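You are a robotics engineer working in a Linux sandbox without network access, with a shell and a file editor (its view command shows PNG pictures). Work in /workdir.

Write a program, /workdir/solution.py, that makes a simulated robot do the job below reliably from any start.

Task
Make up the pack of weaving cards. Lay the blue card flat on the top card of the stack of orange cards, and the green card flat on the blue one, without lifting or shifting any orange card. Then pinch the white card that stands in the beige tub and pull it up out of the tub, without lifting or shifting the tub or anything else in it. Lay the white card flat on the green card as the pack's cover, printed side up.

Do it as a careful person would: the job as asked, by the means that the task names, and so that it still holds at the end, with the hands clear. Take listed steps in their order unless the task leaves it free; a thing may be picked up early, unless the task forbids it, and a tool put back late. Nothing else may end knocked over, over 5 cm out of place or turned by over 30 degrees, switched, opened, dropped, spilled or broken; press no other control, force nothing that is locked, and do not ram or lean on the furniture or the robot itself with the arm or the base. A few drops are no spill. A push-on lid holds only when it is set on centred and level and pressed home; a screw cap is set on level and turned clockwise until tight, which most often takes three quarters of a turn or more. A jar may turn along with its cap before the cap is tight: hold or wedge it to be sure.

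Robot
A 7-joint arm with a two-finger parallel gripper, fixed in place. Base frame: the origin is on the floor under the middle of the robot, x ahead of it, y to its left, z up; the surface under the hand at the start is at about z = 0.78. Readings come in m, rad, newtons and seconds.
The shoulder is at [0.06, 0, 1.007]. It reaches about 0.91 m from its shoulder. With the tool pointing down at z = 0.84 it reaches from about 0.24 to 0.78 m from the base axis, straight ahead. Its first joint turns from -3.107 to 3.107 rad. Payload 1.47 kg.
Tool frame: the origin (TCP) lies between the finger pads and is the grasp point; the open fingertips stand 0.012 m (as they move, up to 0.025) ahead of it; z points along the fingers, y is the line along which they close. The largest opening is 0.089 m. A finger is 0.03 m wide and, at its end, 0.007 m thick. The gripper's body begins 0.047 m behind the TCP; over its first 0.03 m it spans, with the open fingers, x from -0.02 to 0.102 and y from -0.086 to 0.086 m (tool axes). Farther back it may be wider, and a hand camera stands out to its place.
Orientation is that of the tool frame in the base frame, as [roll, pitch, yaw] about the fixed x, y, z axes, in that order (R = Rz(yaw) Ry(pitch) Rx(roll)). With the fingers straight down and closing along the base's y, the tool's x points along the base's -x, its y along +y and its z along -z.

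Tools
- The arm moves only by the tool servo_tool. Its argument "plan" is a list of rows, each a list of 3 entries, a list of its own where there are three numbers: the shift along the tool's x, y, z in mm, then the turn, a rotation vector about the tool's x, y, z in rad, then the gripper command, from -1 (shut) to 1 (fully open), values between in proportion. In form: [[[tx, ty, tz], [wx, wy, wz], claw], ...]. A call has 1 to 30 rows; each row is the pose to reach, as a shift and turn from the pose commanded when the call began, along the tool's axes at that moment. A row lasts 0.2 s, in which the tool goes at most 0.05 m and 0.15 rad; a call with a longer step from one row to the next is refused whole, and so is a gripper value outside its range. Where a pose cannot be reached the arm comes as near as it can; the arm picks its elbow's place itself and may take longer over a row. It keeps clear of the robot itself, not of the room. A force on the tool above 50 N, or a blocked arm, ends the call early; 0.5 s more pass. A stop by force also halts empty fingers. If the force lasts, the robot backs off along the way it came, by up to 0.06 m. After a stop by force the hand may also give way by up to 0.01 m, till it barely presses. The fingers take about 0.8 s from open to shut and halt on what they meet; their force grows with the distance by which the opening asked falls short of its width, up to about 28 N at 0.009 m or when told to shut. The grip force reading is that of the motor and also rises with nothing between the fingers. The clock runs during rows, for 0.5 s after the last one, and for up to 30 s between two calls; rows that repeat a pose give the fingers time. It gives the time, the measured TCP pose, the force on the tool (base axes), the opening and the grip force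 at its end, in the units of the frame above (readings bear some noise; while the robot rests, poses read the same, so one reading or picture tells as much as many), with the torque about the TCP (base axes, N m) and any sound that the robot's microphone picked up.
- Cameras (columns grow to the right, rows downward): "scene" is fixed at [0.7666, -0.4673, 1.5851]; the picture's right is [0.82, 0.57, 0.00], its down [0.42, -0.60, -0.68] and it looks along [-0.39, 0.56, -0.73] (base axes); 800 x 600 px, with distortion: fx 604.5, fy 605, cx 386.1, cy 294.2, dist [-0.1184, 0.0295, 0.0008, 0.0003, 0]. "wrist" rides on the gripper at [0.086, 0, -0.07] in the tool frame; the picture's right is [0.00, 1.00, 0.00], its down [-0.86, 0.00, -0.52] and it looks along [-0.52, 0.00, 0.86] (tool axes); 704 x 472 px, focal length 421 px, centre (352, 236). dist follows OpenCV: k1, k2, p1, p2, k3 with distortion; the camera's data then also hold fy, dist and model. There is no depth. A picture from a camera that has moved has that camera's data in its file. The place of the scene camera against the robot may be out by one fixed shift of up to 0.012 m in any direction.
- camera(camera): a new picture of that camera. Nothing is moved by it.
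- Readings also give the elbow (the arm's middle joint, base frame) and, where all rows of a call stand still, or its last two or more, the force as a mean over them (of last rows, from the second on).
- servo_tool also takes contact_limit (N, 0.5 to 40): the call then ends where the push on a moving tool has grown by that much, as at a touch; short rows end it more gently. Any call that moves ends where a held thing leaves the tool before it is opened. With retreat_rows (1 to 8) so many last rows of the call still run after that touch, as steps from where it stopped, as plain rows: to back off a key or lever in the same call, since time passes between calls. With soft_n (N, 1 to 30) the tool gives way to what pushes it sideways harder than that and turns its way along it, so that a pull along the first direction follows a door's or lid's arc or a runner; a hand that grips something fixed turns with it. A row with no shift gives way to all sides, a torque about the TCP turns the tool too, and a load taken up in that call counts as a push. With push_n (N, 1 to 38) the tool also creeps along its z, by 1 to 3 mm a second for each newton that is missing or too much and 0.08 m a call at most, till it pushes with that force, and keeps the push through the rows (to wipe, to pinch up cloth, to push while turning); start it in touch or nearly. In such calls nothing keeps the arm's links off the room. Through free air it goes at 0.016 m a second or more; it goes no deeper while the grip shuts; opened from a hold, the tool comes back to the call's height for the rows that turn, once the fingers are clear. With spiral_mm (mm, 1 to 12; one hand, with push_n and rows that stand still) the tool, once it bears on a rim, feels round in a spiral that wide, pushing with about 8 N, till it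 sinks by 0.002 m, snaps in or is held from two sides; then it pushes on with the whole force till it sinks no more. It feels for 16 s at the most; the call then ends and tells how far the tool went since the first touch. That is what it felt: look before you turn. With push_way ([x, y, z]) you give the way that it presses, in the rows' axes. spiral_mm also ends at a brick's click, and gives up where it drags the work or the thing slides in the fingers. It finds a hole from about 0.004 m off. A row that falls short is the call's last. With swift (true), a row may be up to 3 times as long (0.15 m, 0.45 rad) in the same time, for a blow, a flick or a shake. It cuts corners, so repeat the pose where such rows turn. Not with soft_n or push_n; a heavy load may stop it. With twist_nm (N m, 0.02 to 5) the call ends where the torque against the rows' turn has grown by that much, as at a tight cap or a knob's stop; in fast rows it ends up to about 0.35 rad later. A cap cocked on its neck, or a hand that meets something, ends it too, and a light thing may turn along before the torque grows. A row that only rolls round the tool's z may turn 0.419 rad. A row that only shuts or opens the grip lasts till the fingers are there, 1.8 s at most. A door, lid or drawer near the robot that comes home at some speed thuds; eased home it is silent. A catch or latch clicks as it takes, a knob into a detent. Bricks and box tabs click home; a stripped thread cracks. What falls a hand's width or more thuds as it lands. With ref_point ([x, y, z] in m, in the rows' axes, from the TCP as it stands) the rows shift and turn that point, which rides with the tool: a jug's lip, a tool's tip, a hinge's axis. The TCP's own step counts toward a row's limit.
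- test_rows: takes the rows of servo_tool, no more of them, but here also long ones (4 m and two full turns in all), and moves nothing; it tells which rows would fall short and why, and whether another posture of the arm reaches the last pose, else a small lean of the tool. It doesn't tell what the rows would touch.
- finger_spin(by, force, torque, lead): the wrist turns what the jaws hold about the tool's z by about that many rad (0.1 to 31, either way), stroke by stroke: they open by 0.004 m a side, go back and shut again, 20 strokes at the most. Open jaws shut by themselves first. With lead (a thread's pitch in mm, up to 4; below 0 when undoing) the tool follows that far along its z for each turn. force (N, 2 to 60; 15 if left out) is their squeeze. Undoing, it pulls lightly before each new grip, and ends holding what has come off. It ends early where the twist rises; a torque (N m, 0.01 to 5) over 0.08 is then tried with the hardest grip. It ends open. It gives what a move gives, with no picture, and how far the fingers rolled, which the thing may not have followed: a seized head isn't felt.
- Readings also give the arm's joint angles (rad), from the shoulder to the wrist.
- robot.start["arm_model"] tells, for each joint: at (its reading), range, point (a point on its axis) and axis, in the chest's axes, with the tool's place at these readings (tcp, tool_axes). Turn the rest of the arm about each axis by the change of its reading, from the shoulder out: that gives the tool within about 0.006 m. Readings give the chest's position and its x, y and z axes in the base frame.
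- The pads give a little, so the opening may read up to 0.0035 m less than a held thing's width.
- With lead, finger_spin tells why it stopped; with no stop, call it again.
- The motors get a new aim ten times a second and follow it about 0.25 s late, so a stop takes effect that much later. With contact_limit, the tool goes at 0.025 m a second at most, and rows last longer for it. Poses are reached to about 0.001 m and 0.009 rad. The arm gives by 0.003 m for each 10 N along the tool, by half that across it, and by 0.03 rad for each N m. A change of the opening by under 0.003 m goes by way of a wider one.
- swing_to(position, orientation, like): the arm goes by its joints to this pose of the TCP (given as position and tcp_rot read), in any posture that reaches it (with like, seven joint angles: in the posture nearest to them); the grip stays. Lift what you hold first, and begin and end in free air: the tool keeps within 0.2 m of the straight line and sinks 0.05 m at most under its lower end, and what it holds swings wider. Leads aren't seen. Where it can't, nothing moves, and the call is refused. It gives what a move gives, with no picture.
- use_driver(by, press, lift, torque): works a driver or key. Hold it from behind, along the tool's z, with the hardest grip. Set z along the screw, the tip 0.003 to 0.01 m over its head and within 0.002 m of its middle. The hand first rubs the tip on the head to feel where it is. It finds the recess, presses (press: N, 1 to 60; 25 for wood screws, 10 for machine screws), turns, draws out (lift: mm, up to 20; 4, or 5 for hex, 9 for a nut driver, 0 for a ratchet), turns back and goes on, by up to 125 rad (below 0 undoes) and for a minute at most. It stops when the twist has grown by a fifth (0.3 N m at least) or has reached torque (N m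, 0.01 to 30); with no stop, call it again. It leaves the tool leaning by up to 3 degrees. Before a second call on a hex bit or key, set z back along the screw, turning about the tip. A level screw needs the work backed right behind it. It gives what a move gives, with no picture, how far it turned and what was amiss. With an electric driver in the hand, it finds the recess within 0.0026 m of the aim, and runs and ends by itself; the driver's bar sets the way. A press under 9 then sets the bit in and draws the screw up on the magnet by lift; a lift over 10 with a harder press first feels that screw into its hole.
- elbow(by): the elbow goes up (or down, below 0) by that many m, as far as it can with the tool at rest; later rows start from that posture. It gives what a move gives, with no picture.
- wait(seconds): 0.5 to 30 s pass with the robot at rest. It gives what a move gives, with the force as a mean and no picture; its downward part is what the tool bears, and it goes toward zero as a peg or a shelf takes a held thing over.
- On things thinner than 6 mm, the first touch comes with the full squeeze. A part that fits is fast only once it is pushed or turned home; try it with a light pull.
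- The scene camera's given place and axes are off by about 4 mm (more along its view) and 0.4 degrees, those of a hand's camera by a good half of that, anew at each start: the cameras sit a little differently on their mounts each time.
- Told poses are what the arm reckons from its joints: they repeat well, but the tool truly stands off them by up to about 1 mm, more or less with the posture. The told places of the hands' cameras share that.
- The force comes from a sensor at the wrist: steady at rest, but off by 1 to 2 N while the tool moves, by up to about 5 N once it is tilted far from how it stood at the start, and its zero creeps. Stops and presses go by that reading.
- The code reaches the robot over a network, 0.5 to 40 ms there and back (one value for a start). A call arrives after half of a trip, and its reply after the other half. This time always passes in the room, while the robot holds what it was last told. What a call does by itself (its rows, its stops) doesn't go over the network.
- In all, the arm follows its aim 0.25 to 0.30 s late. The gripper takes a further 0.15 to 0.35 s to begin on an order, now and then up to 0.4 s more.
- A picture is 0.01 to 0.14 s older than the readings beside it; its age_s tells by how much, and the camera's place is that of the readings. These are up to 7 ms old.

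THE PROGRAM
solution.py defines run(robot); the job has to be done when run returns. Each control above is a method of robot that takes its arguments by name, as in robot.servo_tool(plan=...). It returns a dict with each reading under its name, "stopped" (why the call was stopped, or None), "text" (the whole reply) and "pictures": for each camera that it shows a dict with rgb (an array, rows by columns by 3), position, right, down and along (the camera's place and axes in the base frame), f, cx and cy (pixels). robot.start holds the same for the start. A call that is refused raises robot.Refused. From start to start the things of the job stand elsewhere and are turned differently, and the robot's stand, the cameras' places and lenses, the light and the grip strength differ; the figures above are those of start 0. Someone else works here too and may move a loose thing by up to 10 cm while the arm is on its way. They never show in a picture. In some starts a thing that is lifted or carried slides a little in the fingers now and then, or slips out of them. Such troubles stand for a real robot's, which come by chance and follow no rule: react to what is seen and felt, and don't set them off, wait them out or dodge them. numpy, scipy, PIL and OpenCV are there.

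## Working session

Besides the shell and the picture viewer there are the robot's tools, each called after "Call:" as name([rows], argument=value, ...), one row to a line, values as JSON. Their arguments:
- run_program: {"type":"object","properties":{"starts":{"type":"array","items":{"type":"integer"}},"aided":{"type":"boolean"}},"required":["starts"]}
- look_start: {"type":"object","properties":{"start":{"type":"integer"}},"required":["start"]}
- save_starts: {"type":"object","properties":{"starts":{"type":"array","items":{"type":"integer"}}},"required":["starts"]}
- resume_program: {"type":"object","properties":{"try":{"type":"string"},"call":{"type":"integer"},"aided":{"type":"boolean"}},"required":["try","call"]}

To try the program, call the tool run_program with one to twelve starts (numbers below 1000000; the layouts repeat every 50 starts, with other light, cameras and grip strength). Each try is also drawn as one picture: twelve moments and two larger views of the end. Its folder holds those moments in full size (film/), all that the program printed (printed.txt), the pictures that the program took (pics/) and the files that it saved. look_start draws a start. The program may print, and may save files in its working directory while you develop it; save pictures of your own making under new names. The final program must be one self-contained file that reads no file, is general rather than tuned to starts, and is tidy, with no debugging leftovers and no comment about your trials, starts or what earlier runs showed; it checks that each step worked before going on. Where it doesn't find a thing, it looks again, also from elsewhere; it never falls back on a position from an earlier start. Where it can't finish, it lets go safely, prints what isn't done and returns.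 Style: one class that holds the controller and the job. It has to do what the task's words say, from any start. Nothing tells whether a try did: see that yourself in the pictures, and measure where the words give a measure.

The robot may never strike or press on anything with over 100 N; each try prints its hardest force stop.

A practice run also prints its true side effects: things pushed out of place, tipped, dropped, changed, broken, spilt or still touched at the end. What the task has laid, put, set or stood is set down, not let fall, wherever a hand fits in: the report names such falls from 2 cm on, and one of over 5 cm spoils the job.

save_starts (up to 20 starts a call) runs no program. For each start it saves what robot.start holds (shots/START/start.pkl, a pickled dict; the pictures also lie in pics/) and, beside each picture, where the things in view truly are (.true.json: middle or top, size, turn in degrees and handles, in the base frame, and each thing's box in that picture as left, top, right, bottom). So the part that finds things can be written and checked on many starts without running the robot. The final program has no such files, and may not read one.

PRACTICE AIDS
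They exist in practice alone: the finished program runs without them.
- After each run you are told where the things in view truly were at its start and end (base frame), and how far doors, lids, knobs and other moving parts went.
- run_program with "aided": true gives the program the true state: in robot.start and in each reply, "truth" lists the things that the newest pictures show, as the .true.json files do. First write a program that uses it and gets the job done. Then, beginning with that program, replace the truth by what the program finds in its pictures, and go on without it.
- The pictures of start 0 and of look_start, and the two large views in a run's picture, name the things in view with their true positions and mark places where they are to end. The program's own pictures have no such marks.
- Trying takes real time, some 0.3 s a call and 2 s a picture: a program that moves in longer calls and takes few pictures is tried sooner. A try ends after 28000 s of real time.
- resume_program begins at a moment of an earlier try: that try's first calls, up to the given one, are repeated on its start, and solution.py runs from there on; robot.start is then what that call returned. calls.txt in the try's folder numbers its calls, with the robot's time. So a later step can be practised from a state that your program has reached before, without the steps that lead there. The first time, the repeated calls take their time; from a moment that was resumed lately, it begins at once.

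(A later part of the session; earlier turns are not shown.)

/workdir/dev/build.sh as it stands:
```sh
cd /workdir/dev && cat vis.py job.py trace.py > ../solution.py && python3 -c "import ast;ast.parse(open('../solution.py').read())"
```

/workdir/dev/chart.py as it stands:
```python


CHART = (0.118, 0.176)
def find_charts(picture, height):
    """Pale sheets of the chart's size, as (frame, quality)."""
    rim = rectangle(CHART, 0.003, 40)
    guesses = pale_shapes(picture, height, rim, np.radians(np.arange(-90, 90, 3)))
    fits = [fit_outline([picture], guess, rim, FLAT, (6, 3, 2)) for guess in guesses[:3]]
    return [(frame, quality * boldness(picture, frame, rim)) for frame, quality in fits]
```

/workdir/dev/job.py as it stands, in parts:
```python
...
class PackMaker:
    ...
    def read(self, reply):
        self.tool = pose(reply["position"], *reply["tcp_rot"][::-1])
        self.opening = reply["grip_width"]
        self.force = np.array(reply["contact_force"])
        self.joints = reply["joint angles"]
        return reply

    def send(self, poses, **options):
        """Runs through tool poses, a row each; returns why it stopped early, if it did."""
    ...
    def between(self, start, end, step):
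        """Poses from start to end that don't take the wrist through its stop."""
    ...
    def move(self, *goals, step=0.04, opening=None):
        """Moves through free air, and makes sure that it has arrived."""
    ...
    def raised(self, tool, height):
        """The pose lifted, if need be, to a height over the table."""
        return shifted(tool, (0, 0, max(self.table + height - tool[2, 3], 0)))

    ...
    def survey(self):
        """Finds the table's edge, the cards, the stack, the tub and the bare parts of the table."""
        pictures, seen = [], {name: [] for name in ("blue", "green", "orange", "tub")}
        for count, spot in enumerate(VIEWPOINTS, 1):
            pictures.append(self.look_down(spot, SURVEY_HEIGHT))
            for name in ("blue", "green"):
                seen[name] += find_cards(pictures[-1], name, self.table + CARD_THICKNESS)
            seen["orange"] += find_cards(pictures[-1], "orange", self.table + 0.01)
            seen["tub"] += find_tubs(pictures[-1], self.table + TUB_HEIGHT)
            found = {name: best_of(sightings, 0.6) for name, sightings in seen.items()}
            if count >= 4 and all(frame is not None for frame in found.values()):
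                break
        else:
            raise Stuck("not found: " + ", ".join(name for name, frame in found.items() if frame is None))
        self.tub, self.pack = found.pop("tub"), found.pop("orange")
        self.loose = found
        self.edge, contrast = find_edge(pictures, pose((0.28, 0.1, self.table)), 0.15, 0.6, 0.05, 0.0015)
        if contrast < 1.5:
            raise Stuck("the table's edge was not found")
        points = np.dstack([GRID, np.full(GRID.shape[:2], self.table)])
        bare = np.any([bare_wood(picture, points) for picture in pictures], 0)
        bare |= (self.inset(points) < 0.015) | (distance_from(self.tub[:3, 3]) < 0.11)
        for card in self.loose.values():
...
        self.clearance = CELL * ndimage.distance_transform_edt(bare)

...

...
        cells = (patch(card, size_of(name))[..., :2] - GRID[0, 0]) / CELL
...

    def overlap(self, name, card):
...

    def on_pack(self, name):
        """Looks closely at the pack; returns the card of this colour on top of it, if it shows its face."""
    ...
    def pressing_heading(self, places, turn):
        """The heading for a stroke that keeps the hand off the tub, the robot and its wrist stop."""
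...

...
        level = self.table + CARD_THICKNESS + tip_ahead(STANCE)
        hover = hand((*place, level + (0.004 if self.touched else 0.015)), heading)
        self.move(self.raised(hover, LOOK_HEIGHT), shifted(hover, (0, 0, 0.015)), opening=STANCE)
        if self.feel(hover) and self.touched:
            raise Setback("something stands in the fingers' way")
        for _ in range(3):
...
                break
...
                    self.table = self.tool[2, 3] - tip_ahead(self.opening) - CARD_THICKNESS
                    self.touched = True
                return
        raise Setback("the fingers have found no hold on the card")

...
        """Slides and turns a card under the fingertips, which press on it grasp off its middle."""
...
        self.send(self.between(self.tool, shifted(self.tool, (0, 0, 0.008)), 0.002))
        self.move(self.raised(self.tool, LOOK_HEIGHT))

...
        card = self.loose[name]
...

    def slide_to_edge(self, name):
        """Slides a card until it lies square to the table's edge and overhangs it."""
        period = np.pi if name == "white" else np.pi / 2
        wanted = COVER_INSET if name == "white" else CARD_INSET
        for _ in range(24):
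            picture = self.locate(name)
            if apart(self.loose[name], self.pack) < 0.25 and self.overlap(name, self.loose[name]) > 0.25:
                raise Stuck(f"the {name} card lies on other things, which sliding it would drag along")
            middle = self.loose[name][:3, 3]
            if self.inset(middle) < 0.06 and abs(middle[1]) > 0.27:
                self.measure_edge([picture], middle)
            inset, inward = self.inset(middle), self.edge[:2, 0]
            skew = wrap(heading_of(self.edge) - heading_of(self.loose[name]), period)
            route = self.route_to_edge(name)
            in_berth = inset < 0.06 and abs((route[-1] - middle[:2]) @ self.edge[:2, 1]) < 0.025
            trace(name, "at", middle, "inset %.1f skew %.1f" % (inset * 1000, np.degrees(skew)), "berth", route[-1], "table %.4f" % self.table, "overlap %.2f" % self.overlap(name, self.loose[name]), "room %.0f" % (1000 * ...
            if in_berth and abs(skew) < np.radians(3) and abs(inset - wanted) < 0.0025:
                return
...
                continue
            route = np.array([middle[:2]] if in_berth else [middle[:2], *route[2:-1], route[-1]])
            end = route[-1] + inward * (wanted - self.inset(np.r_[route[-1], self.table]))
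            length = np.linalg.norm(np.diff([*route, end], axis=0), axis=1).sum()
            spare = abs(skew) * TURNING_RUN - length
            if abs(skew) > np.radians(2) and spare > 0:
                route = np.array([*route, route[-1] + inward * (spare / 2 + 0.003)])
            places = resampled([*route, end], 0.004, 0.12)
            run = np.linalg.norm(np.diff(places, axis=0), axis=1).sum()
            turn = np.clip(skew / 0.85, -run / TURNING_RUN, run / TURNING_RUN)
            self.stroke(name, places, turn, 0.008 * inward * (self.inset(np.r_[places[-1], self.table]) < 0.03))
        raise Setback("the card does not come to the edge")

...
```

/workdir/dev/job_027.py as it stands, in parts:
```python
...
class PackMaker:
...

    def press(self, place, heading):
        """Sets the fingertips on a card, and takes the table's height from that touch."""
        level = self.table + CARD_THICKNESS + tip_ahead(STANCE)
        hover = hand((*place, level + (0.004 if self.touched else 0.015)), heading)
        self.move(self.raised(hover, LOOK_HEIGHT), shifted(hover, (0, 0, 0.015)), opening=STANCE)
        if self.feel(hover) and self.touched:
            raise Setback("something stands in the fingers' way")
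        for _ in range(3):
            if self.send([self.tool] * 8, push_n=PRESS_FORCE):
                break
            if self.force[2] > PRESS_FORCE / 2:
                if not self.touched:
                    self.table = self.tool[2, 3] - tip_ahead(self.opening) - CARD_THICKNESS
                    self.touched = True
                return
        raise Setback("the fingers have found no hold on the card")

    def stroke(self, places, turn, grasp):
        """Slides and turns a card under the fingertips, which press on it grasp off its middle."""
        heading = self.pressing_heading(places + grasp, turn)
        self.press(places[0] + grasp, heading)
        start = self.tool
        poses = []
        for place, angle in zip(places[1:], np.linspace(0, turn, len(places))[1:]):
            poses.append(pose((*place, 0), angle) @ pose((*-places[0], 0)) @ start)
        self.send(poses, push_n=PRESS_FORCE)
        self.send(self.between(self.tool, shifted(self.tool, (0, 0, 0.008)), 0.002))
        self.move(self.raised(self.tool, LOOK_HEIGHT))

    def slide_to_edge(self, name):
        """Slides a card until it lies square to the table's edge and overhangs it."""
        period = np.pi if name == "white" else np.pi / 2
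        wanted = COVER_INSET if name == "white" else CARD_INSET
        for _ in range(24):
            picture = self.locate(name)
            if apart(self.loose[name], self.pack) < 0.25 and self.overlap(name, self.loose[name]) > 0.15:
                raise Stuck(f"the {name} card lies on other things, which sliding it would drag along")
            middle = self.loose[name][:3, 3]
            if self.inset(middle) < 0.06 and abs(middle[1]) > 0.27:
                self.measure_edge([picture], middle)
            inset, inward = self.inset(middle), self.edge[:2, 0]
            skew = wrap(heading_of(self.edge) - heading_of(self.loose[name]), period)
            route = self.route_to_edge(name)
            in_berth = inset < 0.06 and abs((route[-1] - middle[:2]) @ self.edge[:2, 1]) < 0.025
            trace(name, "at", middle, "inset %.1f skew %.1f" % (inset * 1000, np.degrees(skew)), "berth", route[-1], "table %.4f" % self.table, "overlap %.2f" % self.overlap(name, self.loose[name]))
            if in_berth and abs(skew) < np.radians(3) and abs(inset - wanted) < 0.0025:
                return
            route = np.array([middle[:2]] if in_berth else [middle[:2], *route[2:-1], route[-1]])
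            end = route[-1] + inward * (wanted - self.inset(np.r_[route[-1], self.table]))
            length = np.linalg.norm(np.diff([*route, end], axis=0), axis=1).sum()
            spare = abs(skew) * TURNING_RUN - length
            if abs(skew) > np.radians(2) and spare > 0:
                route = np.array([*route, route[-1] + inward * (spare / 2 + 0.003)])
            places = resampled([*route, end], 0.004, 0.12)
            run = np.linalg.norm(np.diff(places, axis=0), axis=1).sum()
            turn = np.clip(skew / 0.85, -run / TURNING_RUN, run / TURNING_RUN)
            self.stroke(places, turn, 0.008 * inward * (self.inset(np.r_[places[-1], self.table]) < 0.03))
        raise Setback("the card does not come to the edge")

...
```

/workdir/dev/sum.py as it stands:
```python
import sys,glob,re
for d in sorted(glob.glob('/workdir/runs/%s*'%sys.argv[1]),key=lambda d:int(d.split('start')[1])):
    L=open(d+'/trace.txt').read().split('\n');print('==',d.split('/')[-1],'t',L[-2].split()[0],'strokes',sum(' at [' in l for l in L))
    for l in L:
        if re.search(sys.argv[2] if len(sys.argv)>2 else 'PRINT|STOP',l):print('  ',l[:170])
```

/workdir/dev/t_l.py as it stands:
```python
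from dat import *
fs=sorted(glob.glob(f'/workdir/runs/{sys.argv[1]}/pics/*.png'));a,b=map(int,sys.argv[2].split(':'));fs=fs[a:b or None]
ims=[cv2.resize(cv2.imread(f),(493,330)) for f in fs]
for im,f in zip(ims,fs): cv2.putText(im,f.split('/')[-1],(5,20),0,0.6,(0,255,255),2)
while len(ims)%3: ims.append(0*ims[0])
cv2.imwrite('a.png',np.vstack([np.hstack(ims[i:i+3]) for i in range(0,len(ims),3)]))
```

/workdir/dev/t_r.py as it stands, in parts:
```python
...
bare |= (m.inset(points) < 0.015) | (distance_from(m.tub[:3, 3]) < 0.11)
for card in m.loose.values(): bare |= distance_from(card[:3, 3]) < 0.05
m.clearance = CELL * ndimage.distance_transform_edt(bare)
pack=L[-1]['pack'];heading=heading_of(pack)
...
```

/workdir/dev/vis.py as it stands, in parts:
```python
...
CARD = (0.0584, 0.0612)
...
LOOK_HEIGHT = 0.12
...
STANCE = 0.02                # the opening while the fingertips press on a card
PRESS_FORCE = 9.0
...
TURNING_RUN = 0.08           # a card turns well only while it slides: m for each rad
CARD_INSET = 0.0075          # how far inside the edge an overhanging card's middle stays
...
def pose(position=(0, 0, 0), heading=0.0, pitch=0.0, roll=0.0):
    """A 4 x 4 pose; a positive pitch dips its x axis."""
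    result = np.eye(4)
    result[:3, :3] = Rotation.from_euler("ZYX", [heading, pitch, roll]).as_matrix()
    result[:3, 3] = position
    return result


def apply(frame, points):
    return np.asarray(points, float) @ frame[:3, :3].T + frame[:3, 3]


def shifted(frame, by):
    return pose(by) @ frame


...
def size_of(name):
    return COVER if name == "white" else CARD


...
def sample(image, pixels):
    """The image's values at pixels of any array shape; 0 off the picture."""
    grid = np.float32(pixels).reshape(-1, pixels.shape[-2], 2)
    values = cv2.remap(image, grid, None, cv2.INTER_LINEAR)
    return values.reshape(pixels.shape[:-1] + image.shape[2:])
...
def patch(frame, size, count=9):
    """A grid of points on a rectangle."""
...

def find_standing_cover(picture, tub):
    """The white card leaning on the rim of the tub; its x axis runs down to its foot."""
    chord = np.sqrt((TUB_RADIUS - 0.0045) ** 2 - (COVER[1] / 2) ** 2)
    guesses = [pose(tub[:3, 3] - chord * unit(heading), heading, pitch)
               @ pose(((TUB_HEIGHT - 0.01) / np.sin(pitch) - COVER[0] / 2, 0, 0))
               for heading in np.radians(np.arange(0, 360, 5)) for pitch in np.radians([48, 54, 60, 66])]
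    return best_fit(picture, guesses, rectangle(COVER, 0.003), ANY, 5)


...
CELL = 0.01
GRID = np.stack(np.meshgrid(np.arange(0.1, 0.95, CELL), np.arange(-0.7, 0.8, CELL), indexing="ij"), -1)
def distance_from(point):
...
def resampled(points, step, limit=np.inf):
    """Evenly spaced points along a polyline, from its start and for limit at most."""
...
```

Call:
run_program(starts=[12,3,30])

```text
start 12: the program ran to its end; ended at 162 s after 106 calls; force stops 0; side effects: stock card doesn't lie flat; picture: runs/030_start12/film.png
truly, at the start (base frame, m): blue card blank middle [0.54, 0.389, 0.78], turned -7.0 degrees; weaving card middle [0.749, 0.321, 0.789], turned -83.0 degrees; green card blank middle [0.351, 0.347, 0.78], turned -127.0 degrees; pasteboard stock card middle [0.399, 0.093, 0.845], turned -28.0 degrees; waste tub middle [0.422, 0.08, 0.828], turned -118.0 degrees; brass bead bangle middle [0.422, 0.08, 0.787], turned -118.0 degrees; bead box lid middle [0.671, 0.173, 0.805], turned to -0.0 degrees (shut 0.0, open 170.0); red bead box middle [0.671, 0.17, 0.792], turned -91.0 degrees; threading chart middle [0.633, 0.37, 0.78], its own corners [[0.577, 0.46, 0.78], [0.571, 0.284, 0.78], [0.689, 0.28, 0.78], [0.695, 0.456, 0.78]], 100% lying open; weaving card middle [0.749, 0.322, 0.788], turned -83.0 degrees; weaving card middle [0.75, 0.321, 0.787], turned -84.0 degrees; weaving card middle [0.75, 0.321, 0.786], turned -83.0 degrees; weaving card middle [0.75, 0.32, 0.785], turned -84.0 degrees; weaving card middle [0.752, 0.32, 0.783], turned -80.0 degrees; weaving card middle [0.753, 0.319, 0.781], turned -77.0 degrees; weaving card middle [0.753, 0.319, 0.78], turned -73.0 degrees
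truly, at the end (base frame, m): blue card blank middle [0.532, 0.321, 0.781], turned 13.0 degrees; weaving card middle [0.749, 0.321, 0.789], turned -83.0 degrees; green card blank middle [0.351, 0.347, 0.78], turned -127.0 degrees; pasteboard stock card middle [0.399, 0.093, 0.845], turned -28.0 degrees; waste tub middle [0.422, 0.08, 0.828], turned -118.0 degrees; threading chart middle [0.616, 0.369, 0.78], its own corners [[0.568, 0.463, 0.78], [0.548, 0.288, 0.78], [0.665, 0.275, 0.78], [0.685, 0.45, 0.78]], 100% lying open; lace bobbin bag middle [0.679, 0.517, 0.789], turned -90.0 degrees; weaving card middle [0.749, 0.322, 0.788], turned -83.0 degrees; drop spindle middle [0.77, 0.529, 0.796], turned -13.0 degrees; weaving card middle [0.752, 0.32, 0.783], turned -80.0 degrees; bead box lid middle [0.671, 0.173, 0.805], turned to -0.0 degrees (shut 0.0, open 170.0); weaving card middle [0.753, 0.319, 0.781], turned -77.0 degrees; weaving card middle [0.753, 0.319, 0.78], turned -73.0 degrees; red bead box middle [0.671, 0.17, 0.792], turned -91.0 degrees; old shell piece bag middle [0.786, 0.423, 0.786], turned -90.0 degrees; clear seed bead bag middle [0.782, 0.232, 0.783], turned -90.0 degrees
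truly, parts that move: bead box lid turns from 0 (shut) to 170 (open) degrees: -0 at the start, -0 to -0 on the way, -0 at the end; bead scale tare button slides from 0 (shut) to 2 (open) mm: -0 at the start, -0 to -0 on the way, -0 at the end
(-0.175, 0.0)
chart [0.633 0.37 ] -2.0 card [0.57  0.321] 13.1 rel [-0.063 -0.05 ]
 touch True 0.6 [-0.2 -0.1  0. ]
 end 0.5 [-0.4 -0.2  0.3]
chart [0.629 0.37 ] -3.9 card [0.558 0.321] 13.7 rel [-0.072 -0.049]
 touch True 0.5 [ 0.  -0.4  0.4]
 end 0.4 [ 1.1 -0.2  2.4]
chart [0.625 0.369] -5.7 card [0.544 0.321] 14.4 rel [-0.082 -0.048]
 touch True 0.6 [0.  0.1 0.6]
 end 0.4 [1.  0.2 2.4]
chart [0.617 0.369] -6.3 card [0.532 0.322] 12.7 rel [-0.085 -0.048]

start 3: the program ran to its end; ended at 156 s after 104 calls; force stops 0; side effects: chart was pushed out of place; stock card doesn't lie flat; picture: runs/030_start3/film.png
truly, at the start (base frame, m): blue card blank middle [0.436, 0.4, 0.78], turned -55.0 degrees; weaving card middle [0.699, 0.221, 0.789], turned -83.0 degrees; green card blank middle [0.405, 0.244, 0.78], turned -114.0 degrees; pasteboard stock card middle [0.426, 0.037, 0.845], turned 62.0 degrees; waste tub middle [0.439, 0.061, 0.828], turned -28.0 degrees; brass bead bangle middle [0.439, 0.061, 0.787], turned -28.0 degrees; bead box lid middle [0.621, 0.073, 0.805], turned to -0.0 degrees (shut 0.0, open 170.0); red bead box middle [0.621, 0.07, 0.792], turned -91.0 degrees; threading chart middle [0.583, 0.27, 0.78], its own corners [[0.527, 0.36, 0.78], [0.521, 0.184, 0.78], [0.639, 0.18, 0.78], [0.645, 0.356, 0.78]], 100% lying open
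truly, at the end (base frame, m): blue card blank middle [0.494, 0.245, 0.781], turned -78.0 degrees; weaving card middle [0.699, 0.221, 0.789], turned -83.0 degrees; green card blank middle [0.405, 0.244, 0.78], turned -114.0 degrees; pasteboard stock card middle [0.426, 0.037, 0.845], turned 62.0 degrees; waste tub middle [0.439, 0.061, 0.828], turned -28.0 degrees; threading chart middle [0.516, 0.273, 0.78], its own corners [[0.46, 0.363, 0.78], [0.454, 0.187, 0.78], [0.572, 0.183, 0.78], [0.578, 0.359, 0.78]], 100% lying open; lace bobbin bag middle [0.629, 0.417, 0.789], turned -90.0 degrees; weaving card middle [0.699, 0.221, 0.789], turned -83.0 degrees; weaving card middle [0.699, 0.222, 0.788], turned -83.0 degrees; weaving card middle [0.7, 0.22, 0.785], turned -84.0 degrees; drop spindle middle [0.72, 0.429, 0.796], turned -13.0 degrees; weaving card middle [0.701, 0.22, 0.784], turned -83.0 degrees; weaving card middle [0.702, 0.22, 0.783], turned -80.0 degrees; weaving card middle [0.703, 0.219, 0.781], turned -77.0 degrees; bead box lid middle [0.621, 0.073, 0.805], turned to -0.0 degrees (shut 0.0, open 170.0); weaving card middle [0.703, 0.219, 0.78], turned -73.0 degrees
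truly, parts that move: bead box lid turns from 0 (shut) to 170 (open) degrees: -0 at the start, -0 to -0 on the way, -0 at the end; bead scale tare button slides from 0 (shut) to 2 (open) mm: -0 at the start, -0 to -0 on the way, -0 at the end
(-0.125, 0.02)
chart [0.583 0.271] -2.1 card [0.57  0.242] 102.5 rel [-0.012 -0.029]
 touch True 0.6 [0.1 0.1 0.5]
 end 0.2 [0.9 0.5 2.3]
chart [0.561 0.272] -1.4 card [0.545 0.243] 102.3 rel [-0.016 -0.029]
 touch True 0.5 [0.1 0.1 0.5]
 end 0.5 [0.2 0.1 0.3]
chart [0.539 0.273] -1.7 card [0.52  0.244] 102.4 rel [-0.019 -0.029]
 touch True 0.3 [0.  0.1 0.8]
 end 0.4 [0.4 0.  2.3]
chart [0.516 0.274] -1.9 card [0.494 0.246] 102.4 rel [-0.022 -0.029]

start 30: the program ran to its end; ended at 166 s after 107 calls; force stops 0; side effects: chart was pushed out of place; stock card doesn't lie flat; picture: runs/030_start30/film.png
truly, at the start (base frame, m): blue card blank middle [0.482, 0.446, 0.78], turned 10.0 degrees; weaving card middle [0.749, 0.271, 0.789], turned -83.0 degrees; green card blank middle [0.441, 0.213, 0.78], turned 177.0 degrees; pasteboard stock card middle [0.375, -0.102, 0.845], turned 4.0 degrees; waste tub middle [0.402, -0.1, 0.828], turned -86.0 degrees; threading chart middle [0.633, 0.32, 0.78], its own corners [[0.577, 0.41, 0.78], [0.571, 0.234, 0.78], [0.689, 0.23, 0.78], [0.695, 0.406, 0.78]], 100% lying open
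truly, at the end (base frame, m): blue card blank middle [0.51, 0.271, 0.781], turned 12.0 degrees; weaving card middle [0.749, 0.271, 0.789], turned -83.0 degrees; green card blank middle [0.441, 0.213, 0.78], turned 177.0 degrees; pasteboard stock card middle [0.375, -0.102, 0.845], turned 4.0 degrees; waste tub middle [0.402, -0.1, 0.828], turned -86.0 degrees; threading chart middle [0.563, 0.319, 0.78], its own corners [[0.512, 0.412, 0.78], [0.497, 0.236, 0.78], [0.615, 0.226, 0.78], [0.63, 0.401, 0.78]], 100% lying open; lace bobbin bag middle [0.679, 0.467, 0.789], turned -90.0 degrees; weaving card middle [0.749, 0.271, 0.789], turned -83.0 degrees; weaving card middle [0.749, 0.272, 0.788], turned -83.0 degrees; weaving card middle [0.75, 0.271, 0.787], turned -84.0 degrees; weaving card middle [0.75, 0.271, 0.786], turned -83.0 degrees; drop spindle middle [0.77, 0.479, 0.796], turned -13.0 degrees; weaving card middle [0.75, 0.27, 0.785], turned -84.0 degrees; weaving card middle [0.751, 0.27, 0.784], turned -83.0 degrees; weaving card middle [0.752, 0.27, 0.783], turned -80.0 degrees; weaving card middle [0.753, 0.269, 0.781], turned -77.0 degrees
truly, parts that move: bead box lid turns from 0 (shut) to 170 (open) degrees: -0 at the start, -0 to -0 on the way, -0 at the end
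(-0.16, 0.0)
chart [0.632 0.322] -2.0 card [0.584 0.27 ] 10.7 rel [-0.048 -0.051]
 touch True 0.4 [ 0.  -0.4  0. ]
 end 0.5 [-0.1 -0.3  0.5]
chart [0.608 0.321] -2.8 card [0.559 0.271] 10.7 rel [-0.049 -0.05 ]
 touch True 0.6 [0.2 0.2 0.7]
 end 0.5 [0.2 0.  0.7]
chart [0.585 0.321] -3.8 card [0.534 0.272] 10.7 rel [-0.051 -0.049]
 touch True 0.5 [0.1 0.  0.2]
 end 0.3 [0.5 0.2 2.3]
chart [0.563 0.32 ] -4.9 card [0.509 0.273] 11.7 rel [-0.054 -0.047]
```

```bash
cd /workdir/dev; python3 - <<'E'
s=open('vis.py').read()
i=s.index('def find_charts');j=s.index('def find_standing_cover')
open('chart.py','w').write('\n\nCHART = (0.118, 0.176)\n'+s[i:j])
s=s[:i]+s[j:]
s=s.replace('''CHART = (0.118, 0.176)       # the sheet of paper that lies before the stack
''','')
s=s.replace('''PRESS_FORCE = 9.0
''','''PRESS_FORCE = 9.0
LIGHT_FORCE = 3.0            # on a card whose corner may lie on a sheet of paper
''')
open('vis.py','w').write(s)

s=open('job.py').read()
s=s.replace('''    def overlap(self, name, card):
        """The share of a card that lies where other things were seen at the survey."""
        cells = (patch(card, size_of(name))[..., :2] - GRID[0, 0]) / CELL
        return np.mean(sample(np.float32(self.clearance == 0), cells[..., ::-1]))
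''','''    def room_round(self, name, card):
        """How far the points of a card lie from where other things were seen at the survey."""
        cells = (patch(card, size_of(name))[..., :2] - GRID[0, 0]) / CELL
        return sample(np.float32(self.clearance), cells[..., ::-1])

    def overlap(self, name, card):
        """The share of a card that lies on other things."""
        return np.mean(self.room_round(name, card) < CELL / 2)
''')
s=s.replace('''            bare |= distance_from(card[:3, 3]) < 0.05
''','''            bare |= np.abs(apply(np.linalg.inv(card), points)).max(-1) < max(CARD) / 2 + 0.008
''')
s=s.replace('''    def press(self, place, heading):
        """Sets the fingertips on a card, and takes the table's height from that touch."""''','''    def press(self, place, heading, force):
        """Sets the fingertips on a card; the first firm press tells the table's height."""''')
s=s.replace('''            if self.send([self.tool] * 8, push_n=PRESS_FORCE):
                break
            if self.force[2] > PRESS_FORCE / 2:
                if not self.touched:''','''            if self.send([self.tool] * 8, push_n=force):
                break
            if self.force[2] > force / 2:
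                if force == PRESS_FORCE and not self.touched:''')
s=s.replace('''    def stroke(self, places, turn, grasp):
        """Slides and turns a card under the fingertips, which press on it grasp off its middle."""
        heading = self.pressing_heading(places + grasp, turn)
        self.press(places[0] + grasp, heading)
        start = self.tool
        poses = []
        for place, angle in zip(places[1:], np.linspace(0, turn, len(places))[1:]):
            poses.append(pose((*place, 0), angle) @ pose((*-places[0], 0)) @ start)
        self.send(poses, push_n=PRESS_FORCE)
        self.send(self.between(self.tool, shifted(self.tool, (0, 0, 0.008)), 0.002))
        self.move(self.raised(self.tool, LOOK_HEIGHT))
''','''    def stroke(self, name, places, turn, grasp, force=PRESS_FORCE):
        """Slides and turns a card under the fingertips, which press on it grasp off its middle."""
        self.press(places[0] + grasp, self.pressing_heading(places + grasp, turn), force)
        motions = [pose((*place, 0), angle) @ pose((*-places[0], 0))
                   for place, angle in zip(places[1:], np.linspace(0, turn, len(places))[1:])]
        self.send([motion @ self.tool for motion in motions], push_n=force)
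        self.loose[name] = motions[-1] @ self.loose[name]
        self.send(self.between(self.tool, shifted(self.tool, (0, 0, 0.008)), 0.002))
        self.move(self.raised(self.tool, LOOK_HEIGHT))

    def draw_off(self, name, route):
        """Draws a card away from what it may lie on, pressing lightly and on its leading end alone."""
        card = self.loose[name]
        places = resampled([card[:2, 3], *route[3:], route[-1]], 0.004, 0.04)
        way = (places[-1] - places[0]) / np.linalg.norm(places[-1] - places[0])
        to_rim = 0.5 / np.max(np.abs(way @ card[:2, :2]) / size_of(name))
        self.stroke(name, places, 0.0, (to_rim - 0.009) * way, LIGHT_FORCE)
''')
s=s.replace('''self.overlap(name, self.loose[name]) > 0.15:''','''self.overlap(name, self.loose[name]) > 0.25:''')
s=s.replace('''"overlap %.2f" % self.overlap(name, self.loose[name]))
''','''"overlap %.2f" % self.overlap(name, self.loose[name]), "room %.0f" % (1000 * self.room_round(name, self.loose[name]).min()))
''')
s=s.replace('''                return
            route = np.array([middle[:2]] if in_berth''','''                return
            if inset > 0.1 and self.room_round(name, self.loose[name]).min() < 0.018:
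                self.draw_off(name, route)
                continue
            route = np.array([middle[:2]] if in_berth''')
s=s.replace('''self.stroke(places, turn, 0.008''','''self.stroke(name, places, turn, 0.008''')
open('job.py','w').write(s)
E
sh build.sh
```

```text
(no output)
```

Call:
run_program(starts=[34])

```text
start 34: the program ran to its end; ended at 212 s after 148 calls; force stops 0; side effects: none; picture: runs/031_start34/film.png
truly, at the start (base frame, m): blue card blank middle [0.366, 0.399, 0.78], turned 125.0 degrees; weaving card middle [0.699, 0.321, 0.789], turned -83.0 degrees; green card blank middle [0.497, 0.382, 0.781], turned 36.0 degrees; pasteboard stock card middle [0.349, 0.094, 0.845], turned 146.0 degrees; waste tub middle [0.327, 0.109, 0.828], turned 55.0 degrees; brass bead bangle middle [0.327, 0.109, 0.787], turned 55.0 degrees; bead box lid middle [0.621, 0.173, 0.805], turned to -0.0 degrees (shut 0.0, open 170.0); red bead box middle [0.621, 0.17, 0.792], turned -91.0 degrees; black bead bag middle [0.73, 0.115, 0.786], turned -90.0 degrees; measuring jug middle [0.76, -0.078, 0.852], turned 180.0 degrees; gold bugle bead bag middle [0.73, 0.166, 0.783], turned -90.0 degrees
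truly, at the end (base frame, m): pasteboard stock card middle [0.699, 0.32, 0.792], turned 7.0 degrees; waste tub middle [0.327, 0.109, 0.828], turned 55.0 degrees; brass bead bangle middle [0.327, 0.109, 0.787], turned 55.0 degrees; bead box lid middle [0.621, 0.173, 0.805], turned to -0.0 degrees (shut 0.0, open 170.0); red bead box middle [0.621, 0.17, 0.792], turned -91.0 degrees; threading chart middle [0.572, 0.37, 0.78], its own corners [[0.515, 0.459, 0.78], [0.512, 0.283, 0.78], [0.63, 0.281, 0.78], [0.633, 0.457, 0.78]], 100% lying open; black bead bag middle [0.73, 0.115, 0.786], turned -90.0 degrees; gold bugle bead bag middle [0.73, 0.166, 0.783], turned -90.0 degrees; clear seed bead bag middle [0.732, 0.232, 0.783], turned -90.0 degrees; measuring jug middle [0.76, -0.078, 0.852], turned 180.0 degrees
truly, parts that move: bead box lid turns from 0 (shut) to 170 (open) degrees: -0 at the start, -0 to -0 on the way, -0 at the end; bead scale tare button slides from 0 (shut) to 2 (open) mm: -0 at the start, -0 to -0 on the way, -0 at the end
The pack is made up: blue, green and the white cover.
```

```bash
cd /workdir/dev; python3 sum.py 031 'PRINT|STOP| at |laid'; python3 t_l.py 031_start34 0:0 >/dev/null; ls ../runs/031_start34/pics/*.png | wc -l; python3 t_l.py 031_start34 15:21
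```

```text
== 031_start34 t 208 strokes 9
   25 blue at [0.366 0.399 0.781] inset 143.5 skew -35.3 berth [0.26 0.4 ] table 0.7800 overlap 0.00 room 117
   40 blue at [0.266 0.387 0.78 ] inset 45.0 skew -2.1 berth [0.26 0.39] table 0.7795 overlap 0.00 room 77
   51 blue at [0.232 0.387 0.78 ] inset 10.7 skew 0.4 berth [0.26 0.39] table 0.7795 overlap 0.00 room 78
   59 blue at [0.228 0.386 0.78 ] inset 7.4 skew 0.1 berth [0.26 0.39] table 0.7795 overlap 0.00 room 77
   87 laid [-0.264 -0.074  1.431] 0.1145160458990046
   90 green at [0.497 0.382 0.78 ] inset 275.8 skew -36.7 berth [0.26 0.38] table 0.7795 overlap 0.00 room 11
   102 green at [0.466 0.38  0.78 ] inset 245.4 skew -36.6 berth [0.26 0.38] table 0.7795 overlap 0.00 room 31
   117 green at [0.361 0.368 0.78 ] inset 139.9 skew -0.7 berth [0.26 0.38] table 0.7795 overlap 0.00 room 85
   132 green at [0.255 0.379 0.78 ] inset 34.3 skew 1.4 berth [0.26 0.38] table 0.7795 overlap 0.00 room 68
   141 green at [0.23  0.379 0.78 ] inset 9.5 skew 0.1 berth [0.26 0.38] table 0.7795 overlap 0.00 room 68
   167 laid [-0.176 -0.891 -0.119] 0.22351633034319995
   204 laid [ 0.624 -0.66   0.727] 0.05678862815667987
   208 PRINT The pack is made up: blue, green and the white cover.
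34
```

View /workdir/dev/a.png

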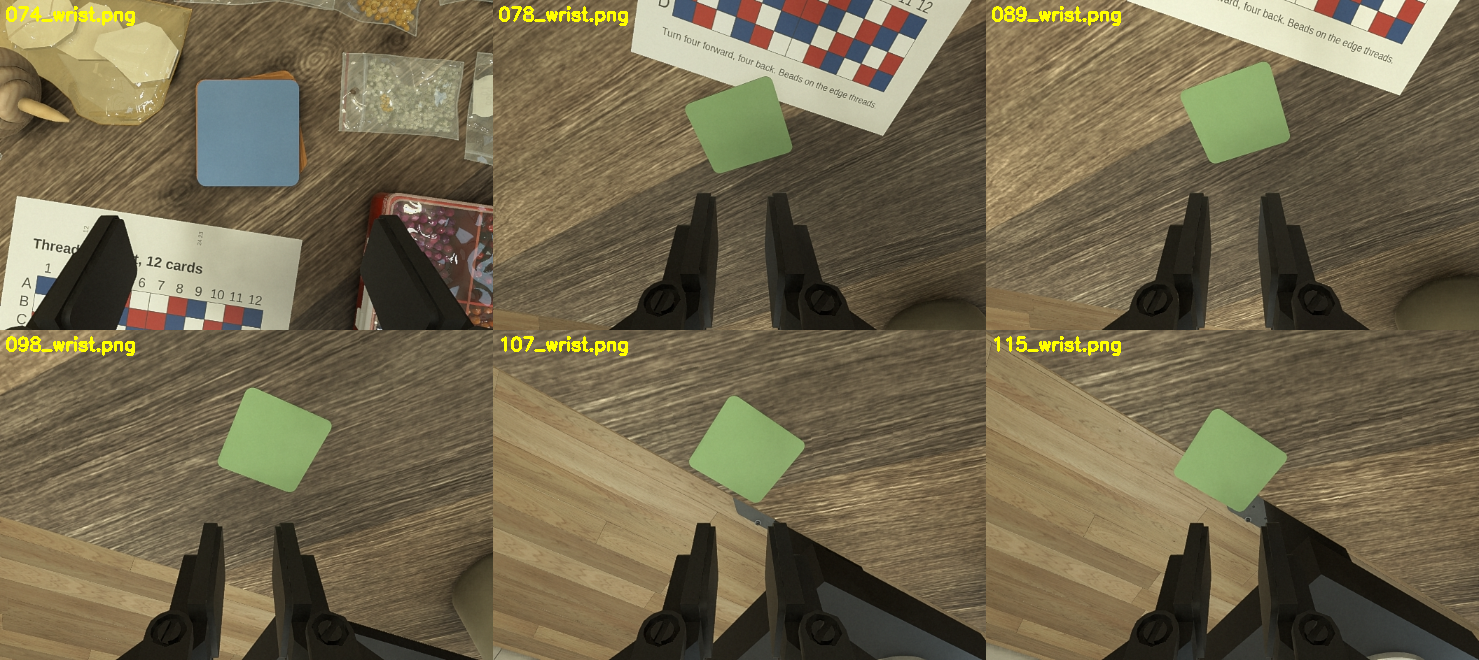

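```bash
cd /workdir/dev; sed -i 's/route\[-1\]\], 0.004, 0.04)/route[-1]], 0.004, 0.06)/; s/(to_rim - 0.009) \* way/(to_rim - 0.007) * way/' job.py; grep -n "0.004, 0.06\|to_rim" job.py; sh build.sh
```

```text
363:        places = resampled([card[:2, 3], *route[3:], route[-1]], 0.004, 0.06)
365:        to_rim = 0.5 / np.max(np.abs(way @ card[:2, :2]) / size_of(name))
366:        self.stroke(name, places, 0.0, (to_rim - 0.007) * way, LIGHT_FORCE)
```

Call:
run_program(starts=[84,50,61,67,62,68])

```text
start 84: the program ran to its end; ended at 256 s after 175 calls; force stops 0; side effects: none; picture: runs/032_start84/film.png
truly, at the start (base frame, m): blue card blank middle [0.366, 0.399, 0.78], turned 125.0 degrees; weaving card middle [0.699, 0.321, 0.789], turned -83.0 degrees; green card blank middle [0.497, 0.382, 0.781], turned 36.0 degrees; pasteboard stock card middle [0.349, 0.094, 0.845], turned 146.0 degrees; waste tub middle [0.327, 0.109, 0.828], turned 56.0 degrees; bead box lid middle [0.621, 0.173, 0.805], turned to -0.0 degrees (shut 0.0, open 170.0); red bead box middle [0.621, 0.17, 0.792], turned -91.0 degrees; threading chart middle [0.583, 0.37, 0.78], its own corners [[0.527, 0.46, 0.78], [0.521, 0.285, 0.78], [0.639, 0.28, 0.78], [0.645, 0.456, 0.78]], 100% lying open; weaving card middle [0.699, 0.321, 0.789], turned -83.0 degrees; weaving card middle [0.699, 0.322, 0.788], turned -83.0 degrees; weaving card middle [0.699, 0.321, 0.787], turned -84.0 degrees; weaving card middle [0.7, 0.321, 0.786], turned -83.0 degrees; weaving card middle [0.7, 0.321, 0.785], turned -84.0 degrees; weaving card middle [0.701, 0.32, 0.784], turned -82.0 degrees; weaving card middle [0.702, 0.32, 0.783], turned -80.0 degrees; weaving card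 middle [0.702, 0.32, 0.782], turned -81.0 degrees
truly, at the end (base frame, m): pasteboard stock card middle [0.699, 0.32, 0.792], turned 7.0 degrees; waste tub middle [0.327, 0.109, 0.828], turned 55.0 degrees; brass bead bangle middle [0.327, 0.109, 0.787], turned 55.0 degrees; bead box lid middle [0.621, 0.173, 0.805], turned to -0.0 degrees (shut 0.0, open 170.0); red bead box middle [0.621, 0.17, 0.792], turned -91.0 degrees; threading chart middle [0.564, 0.371, 0.78], its own corners [[0.507, 0.46, 0.78], [0.503, 0.284, 0.78], [0.621, 0.281, 0.78], [0.625, 0.457, 0.78]], 100% lying open; black bead bag middle [0.73, 0.115, 0.786], turned -90.0 degrees; gold bugle bead bag middle [0.73, 0.166, 0.783], turned -90.0 degrees; clear seed bead bag middle [0.732, 0.232, 0.783], turned -90.0 degrees; weaving card middle [0.703, 0.319, 0.781], turned -77.0 degrees; weaving card middle [0.703, 0.319, 0.78], turned -73.0 degrees; measuring jug middle [0.76, -0.078, 0.852], turned 180.0 degrees
truly, parts that move: bead box lid turns from 0 (shut) to 170 (open) degrees: -0 at the start, -0 to -0 on the way, -0 at the end; bead scale tare button slides from 0 (shut) to 2 (open) mm: -0 at the start, -0 to -0 on the way, -0 at the end
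The blue card: the fingers have missed it.
The pack is made up: blue, green and the white cover.

start 50: the program ran to its end; ended at 235 s after 157 calls; force stops 0; side effects: none; picture: runs/032_start50/film.png
truly, at the start (base frame, m): blue card blank middle [0.542, 0.303, 0.781], turned 158.0 degrees; weaving card middle [0.749, 0.221, 0.789], turned -83.0 degrees; green card blank middle [0.546, 0.132, 0.78], turned 41.0 degrees; pasteboard stock card middle [0.397, -0.17, 0.845], turned 85.0 degrees; waste tub middle [0.399, -0.143, 0.828], turned -5.0 degrees; brass bead bangle middle [0.399, -0.143, 0.787], turned -5.0 degrees; bead scale tare button middle [0.654, -0.375, 0.799], slid to -0.0 (shut 0.0, open 0.002); bead box lid middle [0.671, 0.073, 0.805], turned to -0.0 degrees (shut 0.0, open 170.0); bead dish middle [0.5, -0.47, 0.796], turned -90.0 degrees; red bead box middle [0.671, 0.07, 0.792], turned -91.0 degrees; blue bead jar lid middle [0.35, -0.51, 0.837], turned -90.0 degrees; bead scale middle [0.74, -0.32, 0.789], turned -90.0 degrees; measuring jug middle [0.81, -0.178, 0.852], turned 180.0 degrees; blue bead jar middle [0.35, -0.51, 0.81], turned -90.0 degrees; black bead bag middle [0.78, 0.015, 0.786], turned -90.0 degrees
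truly, at the end (base frame, m): pasteboard stock card middle [0.748, 0.221, 0.792], turned 7.0 degrees; waste tub middle [0.399, -0.143, 0.828], turned -5.0 degrees; brass bead bangle middle [0.399, -0.143, 0.787], turned -5.0 degrees; bead scale tare button middle [0.654, -0.375, 0.799], slid to -0.0 (shut 0.0, open 0.002); bead box lid middle [0.671, 0.073, 0.805], turned to -0.0 degrees (shut 0.0, open 170.0); bead dish middle [0.5, -0.47, 0.796], turned -90.0 degrees; red bead box middle [0.671, 0.07, 0.792], turned -91.0 degrees; blue bead jar lid middle [0.35, -0.51, 0.837], turned -90.0 degrees; blue bead jar middle [0.35, -0.51, 0.81], turned -90.0 degrees; bead scale middle [0.74, -0.32, 0.789], turned -90.0 degrees; measuring jug middle [0.81, -0.178, 0.852], turned 180.0 degrees; black bead bag middle [0.78, 0.015, 0.786], turned -90.0 degrees
truly, parts that move: bead scale tare button slides from 0 (shut) to 2 (open) mm: -0 at the start, -0 to -0 on the way, -0 at the end; bead box lid turns from 0 (shut) to 170 (open) degrees: -0 at the start, -0 to -0 on the way, -0 at the end
The pack is made up: blue, green and the white cover.

start 61: the program ran to its end; ended at 231 s after 159 calls; force stops 0; side effects: none; picture: runs/032_start61/film.png
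truly, at the start (base frame, m): blue card blank middle [0.481, 0.286, 0.78], turned 59.0 degrees; weaving card middle [0.699, 0.271, 0.789], turned -83.0 degrees; green card blank middle [0.365, 0.223, 0.78], turned -66.0 degrees; pasteboard stock card middle [0.377, -0.114, 0.845], turned 59.0 degrees; waste tub middle [0.391, -0.091, 0.828], turned -31.0 degrees
truly, at the end (base frame, m): pasteboard stock card middle [0.699, 0.269, 0.792], turned 6.0 degrees; waste tub middle [0.391, -0.091, 0.828], turned -31.0 degrees; brass bead bangle middle [0.391, -0.091, 0.787], turned -31.0 degrees; bead box lid middle [0.621, 0.123, 0.805], turned to -0.0 degrees (shut 0.0, open 170.0); red bead box middle [0.621, 0.12, 0.792], turned -91.0 degrees; bead scale middle [0.69, -0.27, 0.789], turned -90.0 degrees; measuring jug middle [0.76, -0.128, 0.852], turned 180.0 degrees; black bead bag middle [0.73, 0.065, 0.786], turned -90.0 degrees; gold bugle bead bag middle [0.73, 0.116, 0.783], turned -90.0 degrees; large pompom ring middle [0.803, 0.049, 0.781], turned -90.0 degrees
truly, parts that move: bead scale tare button slides from 0 (shut) to 2 (open) mm: -0 at the start, -0 to -0 on the way, -0 at the end; bead box lid turns from 0 (shut) to 170 (open) degrees: -0 at the start, -0 to -0 on the way, -0 at the end
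The pack is made up: blue, green and the white cover.

start 67: the program ran to its end; ended at 250 s after 165 calls; force stops 0; side effects: none; picture: runs/032_start67/film.png
truly, at the start (base frame, m): blue card blank middle [0.527, 0.185, 0.78], turned 131.0 degrees; weaving card middle [0.749, 0.221, 0.789], turned -83.0 degrees; green card blank middle [0.315, 0.126, 0.78], turned -150.0 degrees; pasteboard stock card middle [0.356, -0.057, 0.845], turned -165.0 degrees; waste tub middle [0.33, -0.064, 0.828], turned 105.0 degrees; threading chart middle [0.633, 0.27, 0.78], its own corners [[0.577, 0.36, 0.78], [0.571, 0.184, 0.78], [0.689, 0.18, 0.78], [0.695, 0.356, 0.78]], 100% lying open; lace bobbin bag middle [0.679, 0.417, 0.789], turned -90.0 degrees; bead box lid middle [0.671, 0.073, 0.805], turned to -0.0 degrees (shut 0.0, open 170.0); red bead box middle [0.671, 0.07, 0.792], turned -91.0 degrees; weaving card middle [0.749, 0.221, 0.789], turned -83.0 degrees; weaving card middle [0.749, 0.222, 0.788], turned -83.0 degrees; weaving card middle [0.75, 0.221, 0.787], turned -84.0 degrees; weaving card middle [0.75, 0.221, 0.786], turned -83.0 degrees; weaving card middle [0.75, 0.22, 0.785], turned -84.0 degrees; weaving card middle [0.751, 0.22, 0.784], turned -83.0 degrees; weaving card middle [0.752, 0.22, 0.783], turned -80.0 degrees
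truly, at the end (base frame, m): pasteboard stock card middle [0.748, 0.221, 0.792], turned 7.0 degrees; waste tub middle [0.33, -0.064, 0.828], turned 105.0 degrees; brass bead bangle middle [0.33, -0.064, 0.787], turned 105.0 degrees; bead box lid middle [0.671, 0.073, 0.805], turned to -0.0 degrees (shut 0.0, open 170.0); red bead box middle [0.671, 0.07, 0.792], turned -91.0 degrees; black bead bag middle [0.78, 0.015, 0.786], turned -90.0 degrees
truly, parts that move: bead box lid turns from 0 (shut) to 170 (open) degrees: -0 at the start, -0 to -0 on the way, -0 at the end
The pack is made up: blue, green and the white cover.

start 62: the program ran to its end; ended at 196 s after 142 calls; force stops 0; side effects: none; picture: runs/032_start62/film.png
truly, at the start (base frame, m): blue card blank middle [0.54, 0.389, 0.78], turned -7.0 degrees; weaving card middle [0.749, 0.321, 0.789], turned -83.0 degrees; green card blank middle [0.351, 0.347, 0.78], turned -127.0 degrees; pasteboard stock card middle [0.399, 0.093, 0.845], turned -28.0 degrees; waste tub middle [0.422, 0.08, 0.828], turned -118.0 degrees
truly, at the end (base frame, m): pasteboard stock card middle [0.75, 0.321, 0.792], turned 7.0 degrees; waste tub middle [0.422, 0.08, 0.828], turned -118.0 degrees; brass bead bangle middle [0.422, 0.08, 0.787], turned -118.0 degrees; bead box lid middle [0.671, 0.173, 0.805], turned to -0.0 degrees (shut 0.0, open 170.0); red bead box middle [0.671, 0.17, 0.792], turned -91.0 degrees; black bead bag middle [0.78, 0.115, 0.786], turned -90.0 degrees; threading chart middle [0.633, 0.37, 0.78], its own corners [[0.577, 0.46, 0.78], [0.571, 0.284, 0.78], [0.689, 0.28, 0.78], [0.695, 0.456, 0.78]], 100% lying open; gold bugle bead bag middle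 [0.78, 0.166, 0.783], turned -90.0 degrees; clear seed bead bag middle [0.782, 0.232, 0.783], turned -90.0 degrees; measuring jug middle [0.81, -0.078, 0.852], turned 180.0 degrees; bead scale tare button middle [0.654, -0.275, 0.799], slid to -0.0 (shut 0.0, open 0.002)
truly, parts that move: bead scale tare button slides from 0 (shut) to 2 (open) mm: -0 at the start, -0 to -0 on the way, -0 at the end; bead box lid turns from 0 (shut) to 170 (open) degrees: -0 at the start, -0 to -0 on the way, -0 at the end
The pack is made up: blue, green and the white cover.

start 68: the program ran to its end; ended at 272 s after 179 calls; force stops 0; side effects: none; picture: runs/032_start68/film.png
truly, at the start (base frame, m): blue card blank middle [0.461, 0.47, 0.78], turned 87.0 degrees; weaving card middle [0.749, 0.221, 0.789], turned -83.0 degrees; green card blank middle [0.534, 0.156, 0.78], turned 88.0 degrees; pasteboard stock card middle [0.397, -0.199, 0.845], turned -12.0 degrees; waste tub middle [0.423, -0.204, 0.828], turned -102.0 degrees; brass bead bangle middle [0.423, -0.204, 0.787], turned -102.0 degrees; blue bead jar lid middle [0.35, -0.51, 0.837], turned -90.0 degrees; bead dish middle [0.5, -0.47, 0.796], turned -90.0 degrees; bead scale tare button middle [0.654, -0.375, 0.799], slid to -0.0 (shut 0.0, open 0.002); blue bead jar middle [0.35, -0.51, 0.81], turned -90.0 degrees; bead scale middle [0.74, -0.32, 0.789], turned -90.0 degrees
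truly, at the end (base frame, m): pasteboard stock card middle [0.748, 0.222, 0.792], turned 7.0 degrees; waste tub middle [0.423, -0.204, 0.828], turned -102.0 degrees; brass bead bangle middle [0.423, -0.204, 0.787], turned -102.0 degrees; bead dish middle [0.5, -0.47, 0.796], turned -90.0 degrees; blue bead jar lid middle [0.35, -0.51, 0.837], turned -90.0 degrees; bead scale tare button middle [0.654, -0.375, 0.799], slid to -0.0 (shut 0.0, open 0.002); blue bead jar middle [0.35, -0.51, 0.81], turned -90.0 degrees; bead scale middle [0.74, -0.32, 0.789], turned -90.0 degrees; bead box lid middle [0.671, 0.073, 0.805], turned to -0.0 degrees (shut 0.0, open 170.0); red bead box middle [0.671, 0.07, 0.792], turned -91.0 degrees; resin pendant mould middle [0.64, -0.51, 0.785], turned -82.0 degrees; measuring jug middle [0.81, -0.178, 0.852], turned -180.0 degrees; red bead jar lid middle [0.37, -0.63, 0.837], turned -90.0 degrees; red bead jar middle [0.37, -0.63, 0.81], turned -90.0 degrees
truly, parts that move: bead scale tare button slides from 0 (shut) to 2 (open) mm: -0 at the start, -0 to -0 on the way, -0 at the end; bead box lid turns from 0 (shut) to 170 (open) degrees: -0 at the start, -0 to -0 on the way, -0 at the end
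The green card: it has moved.
The pack is made up: blue, green and the white cover.
```

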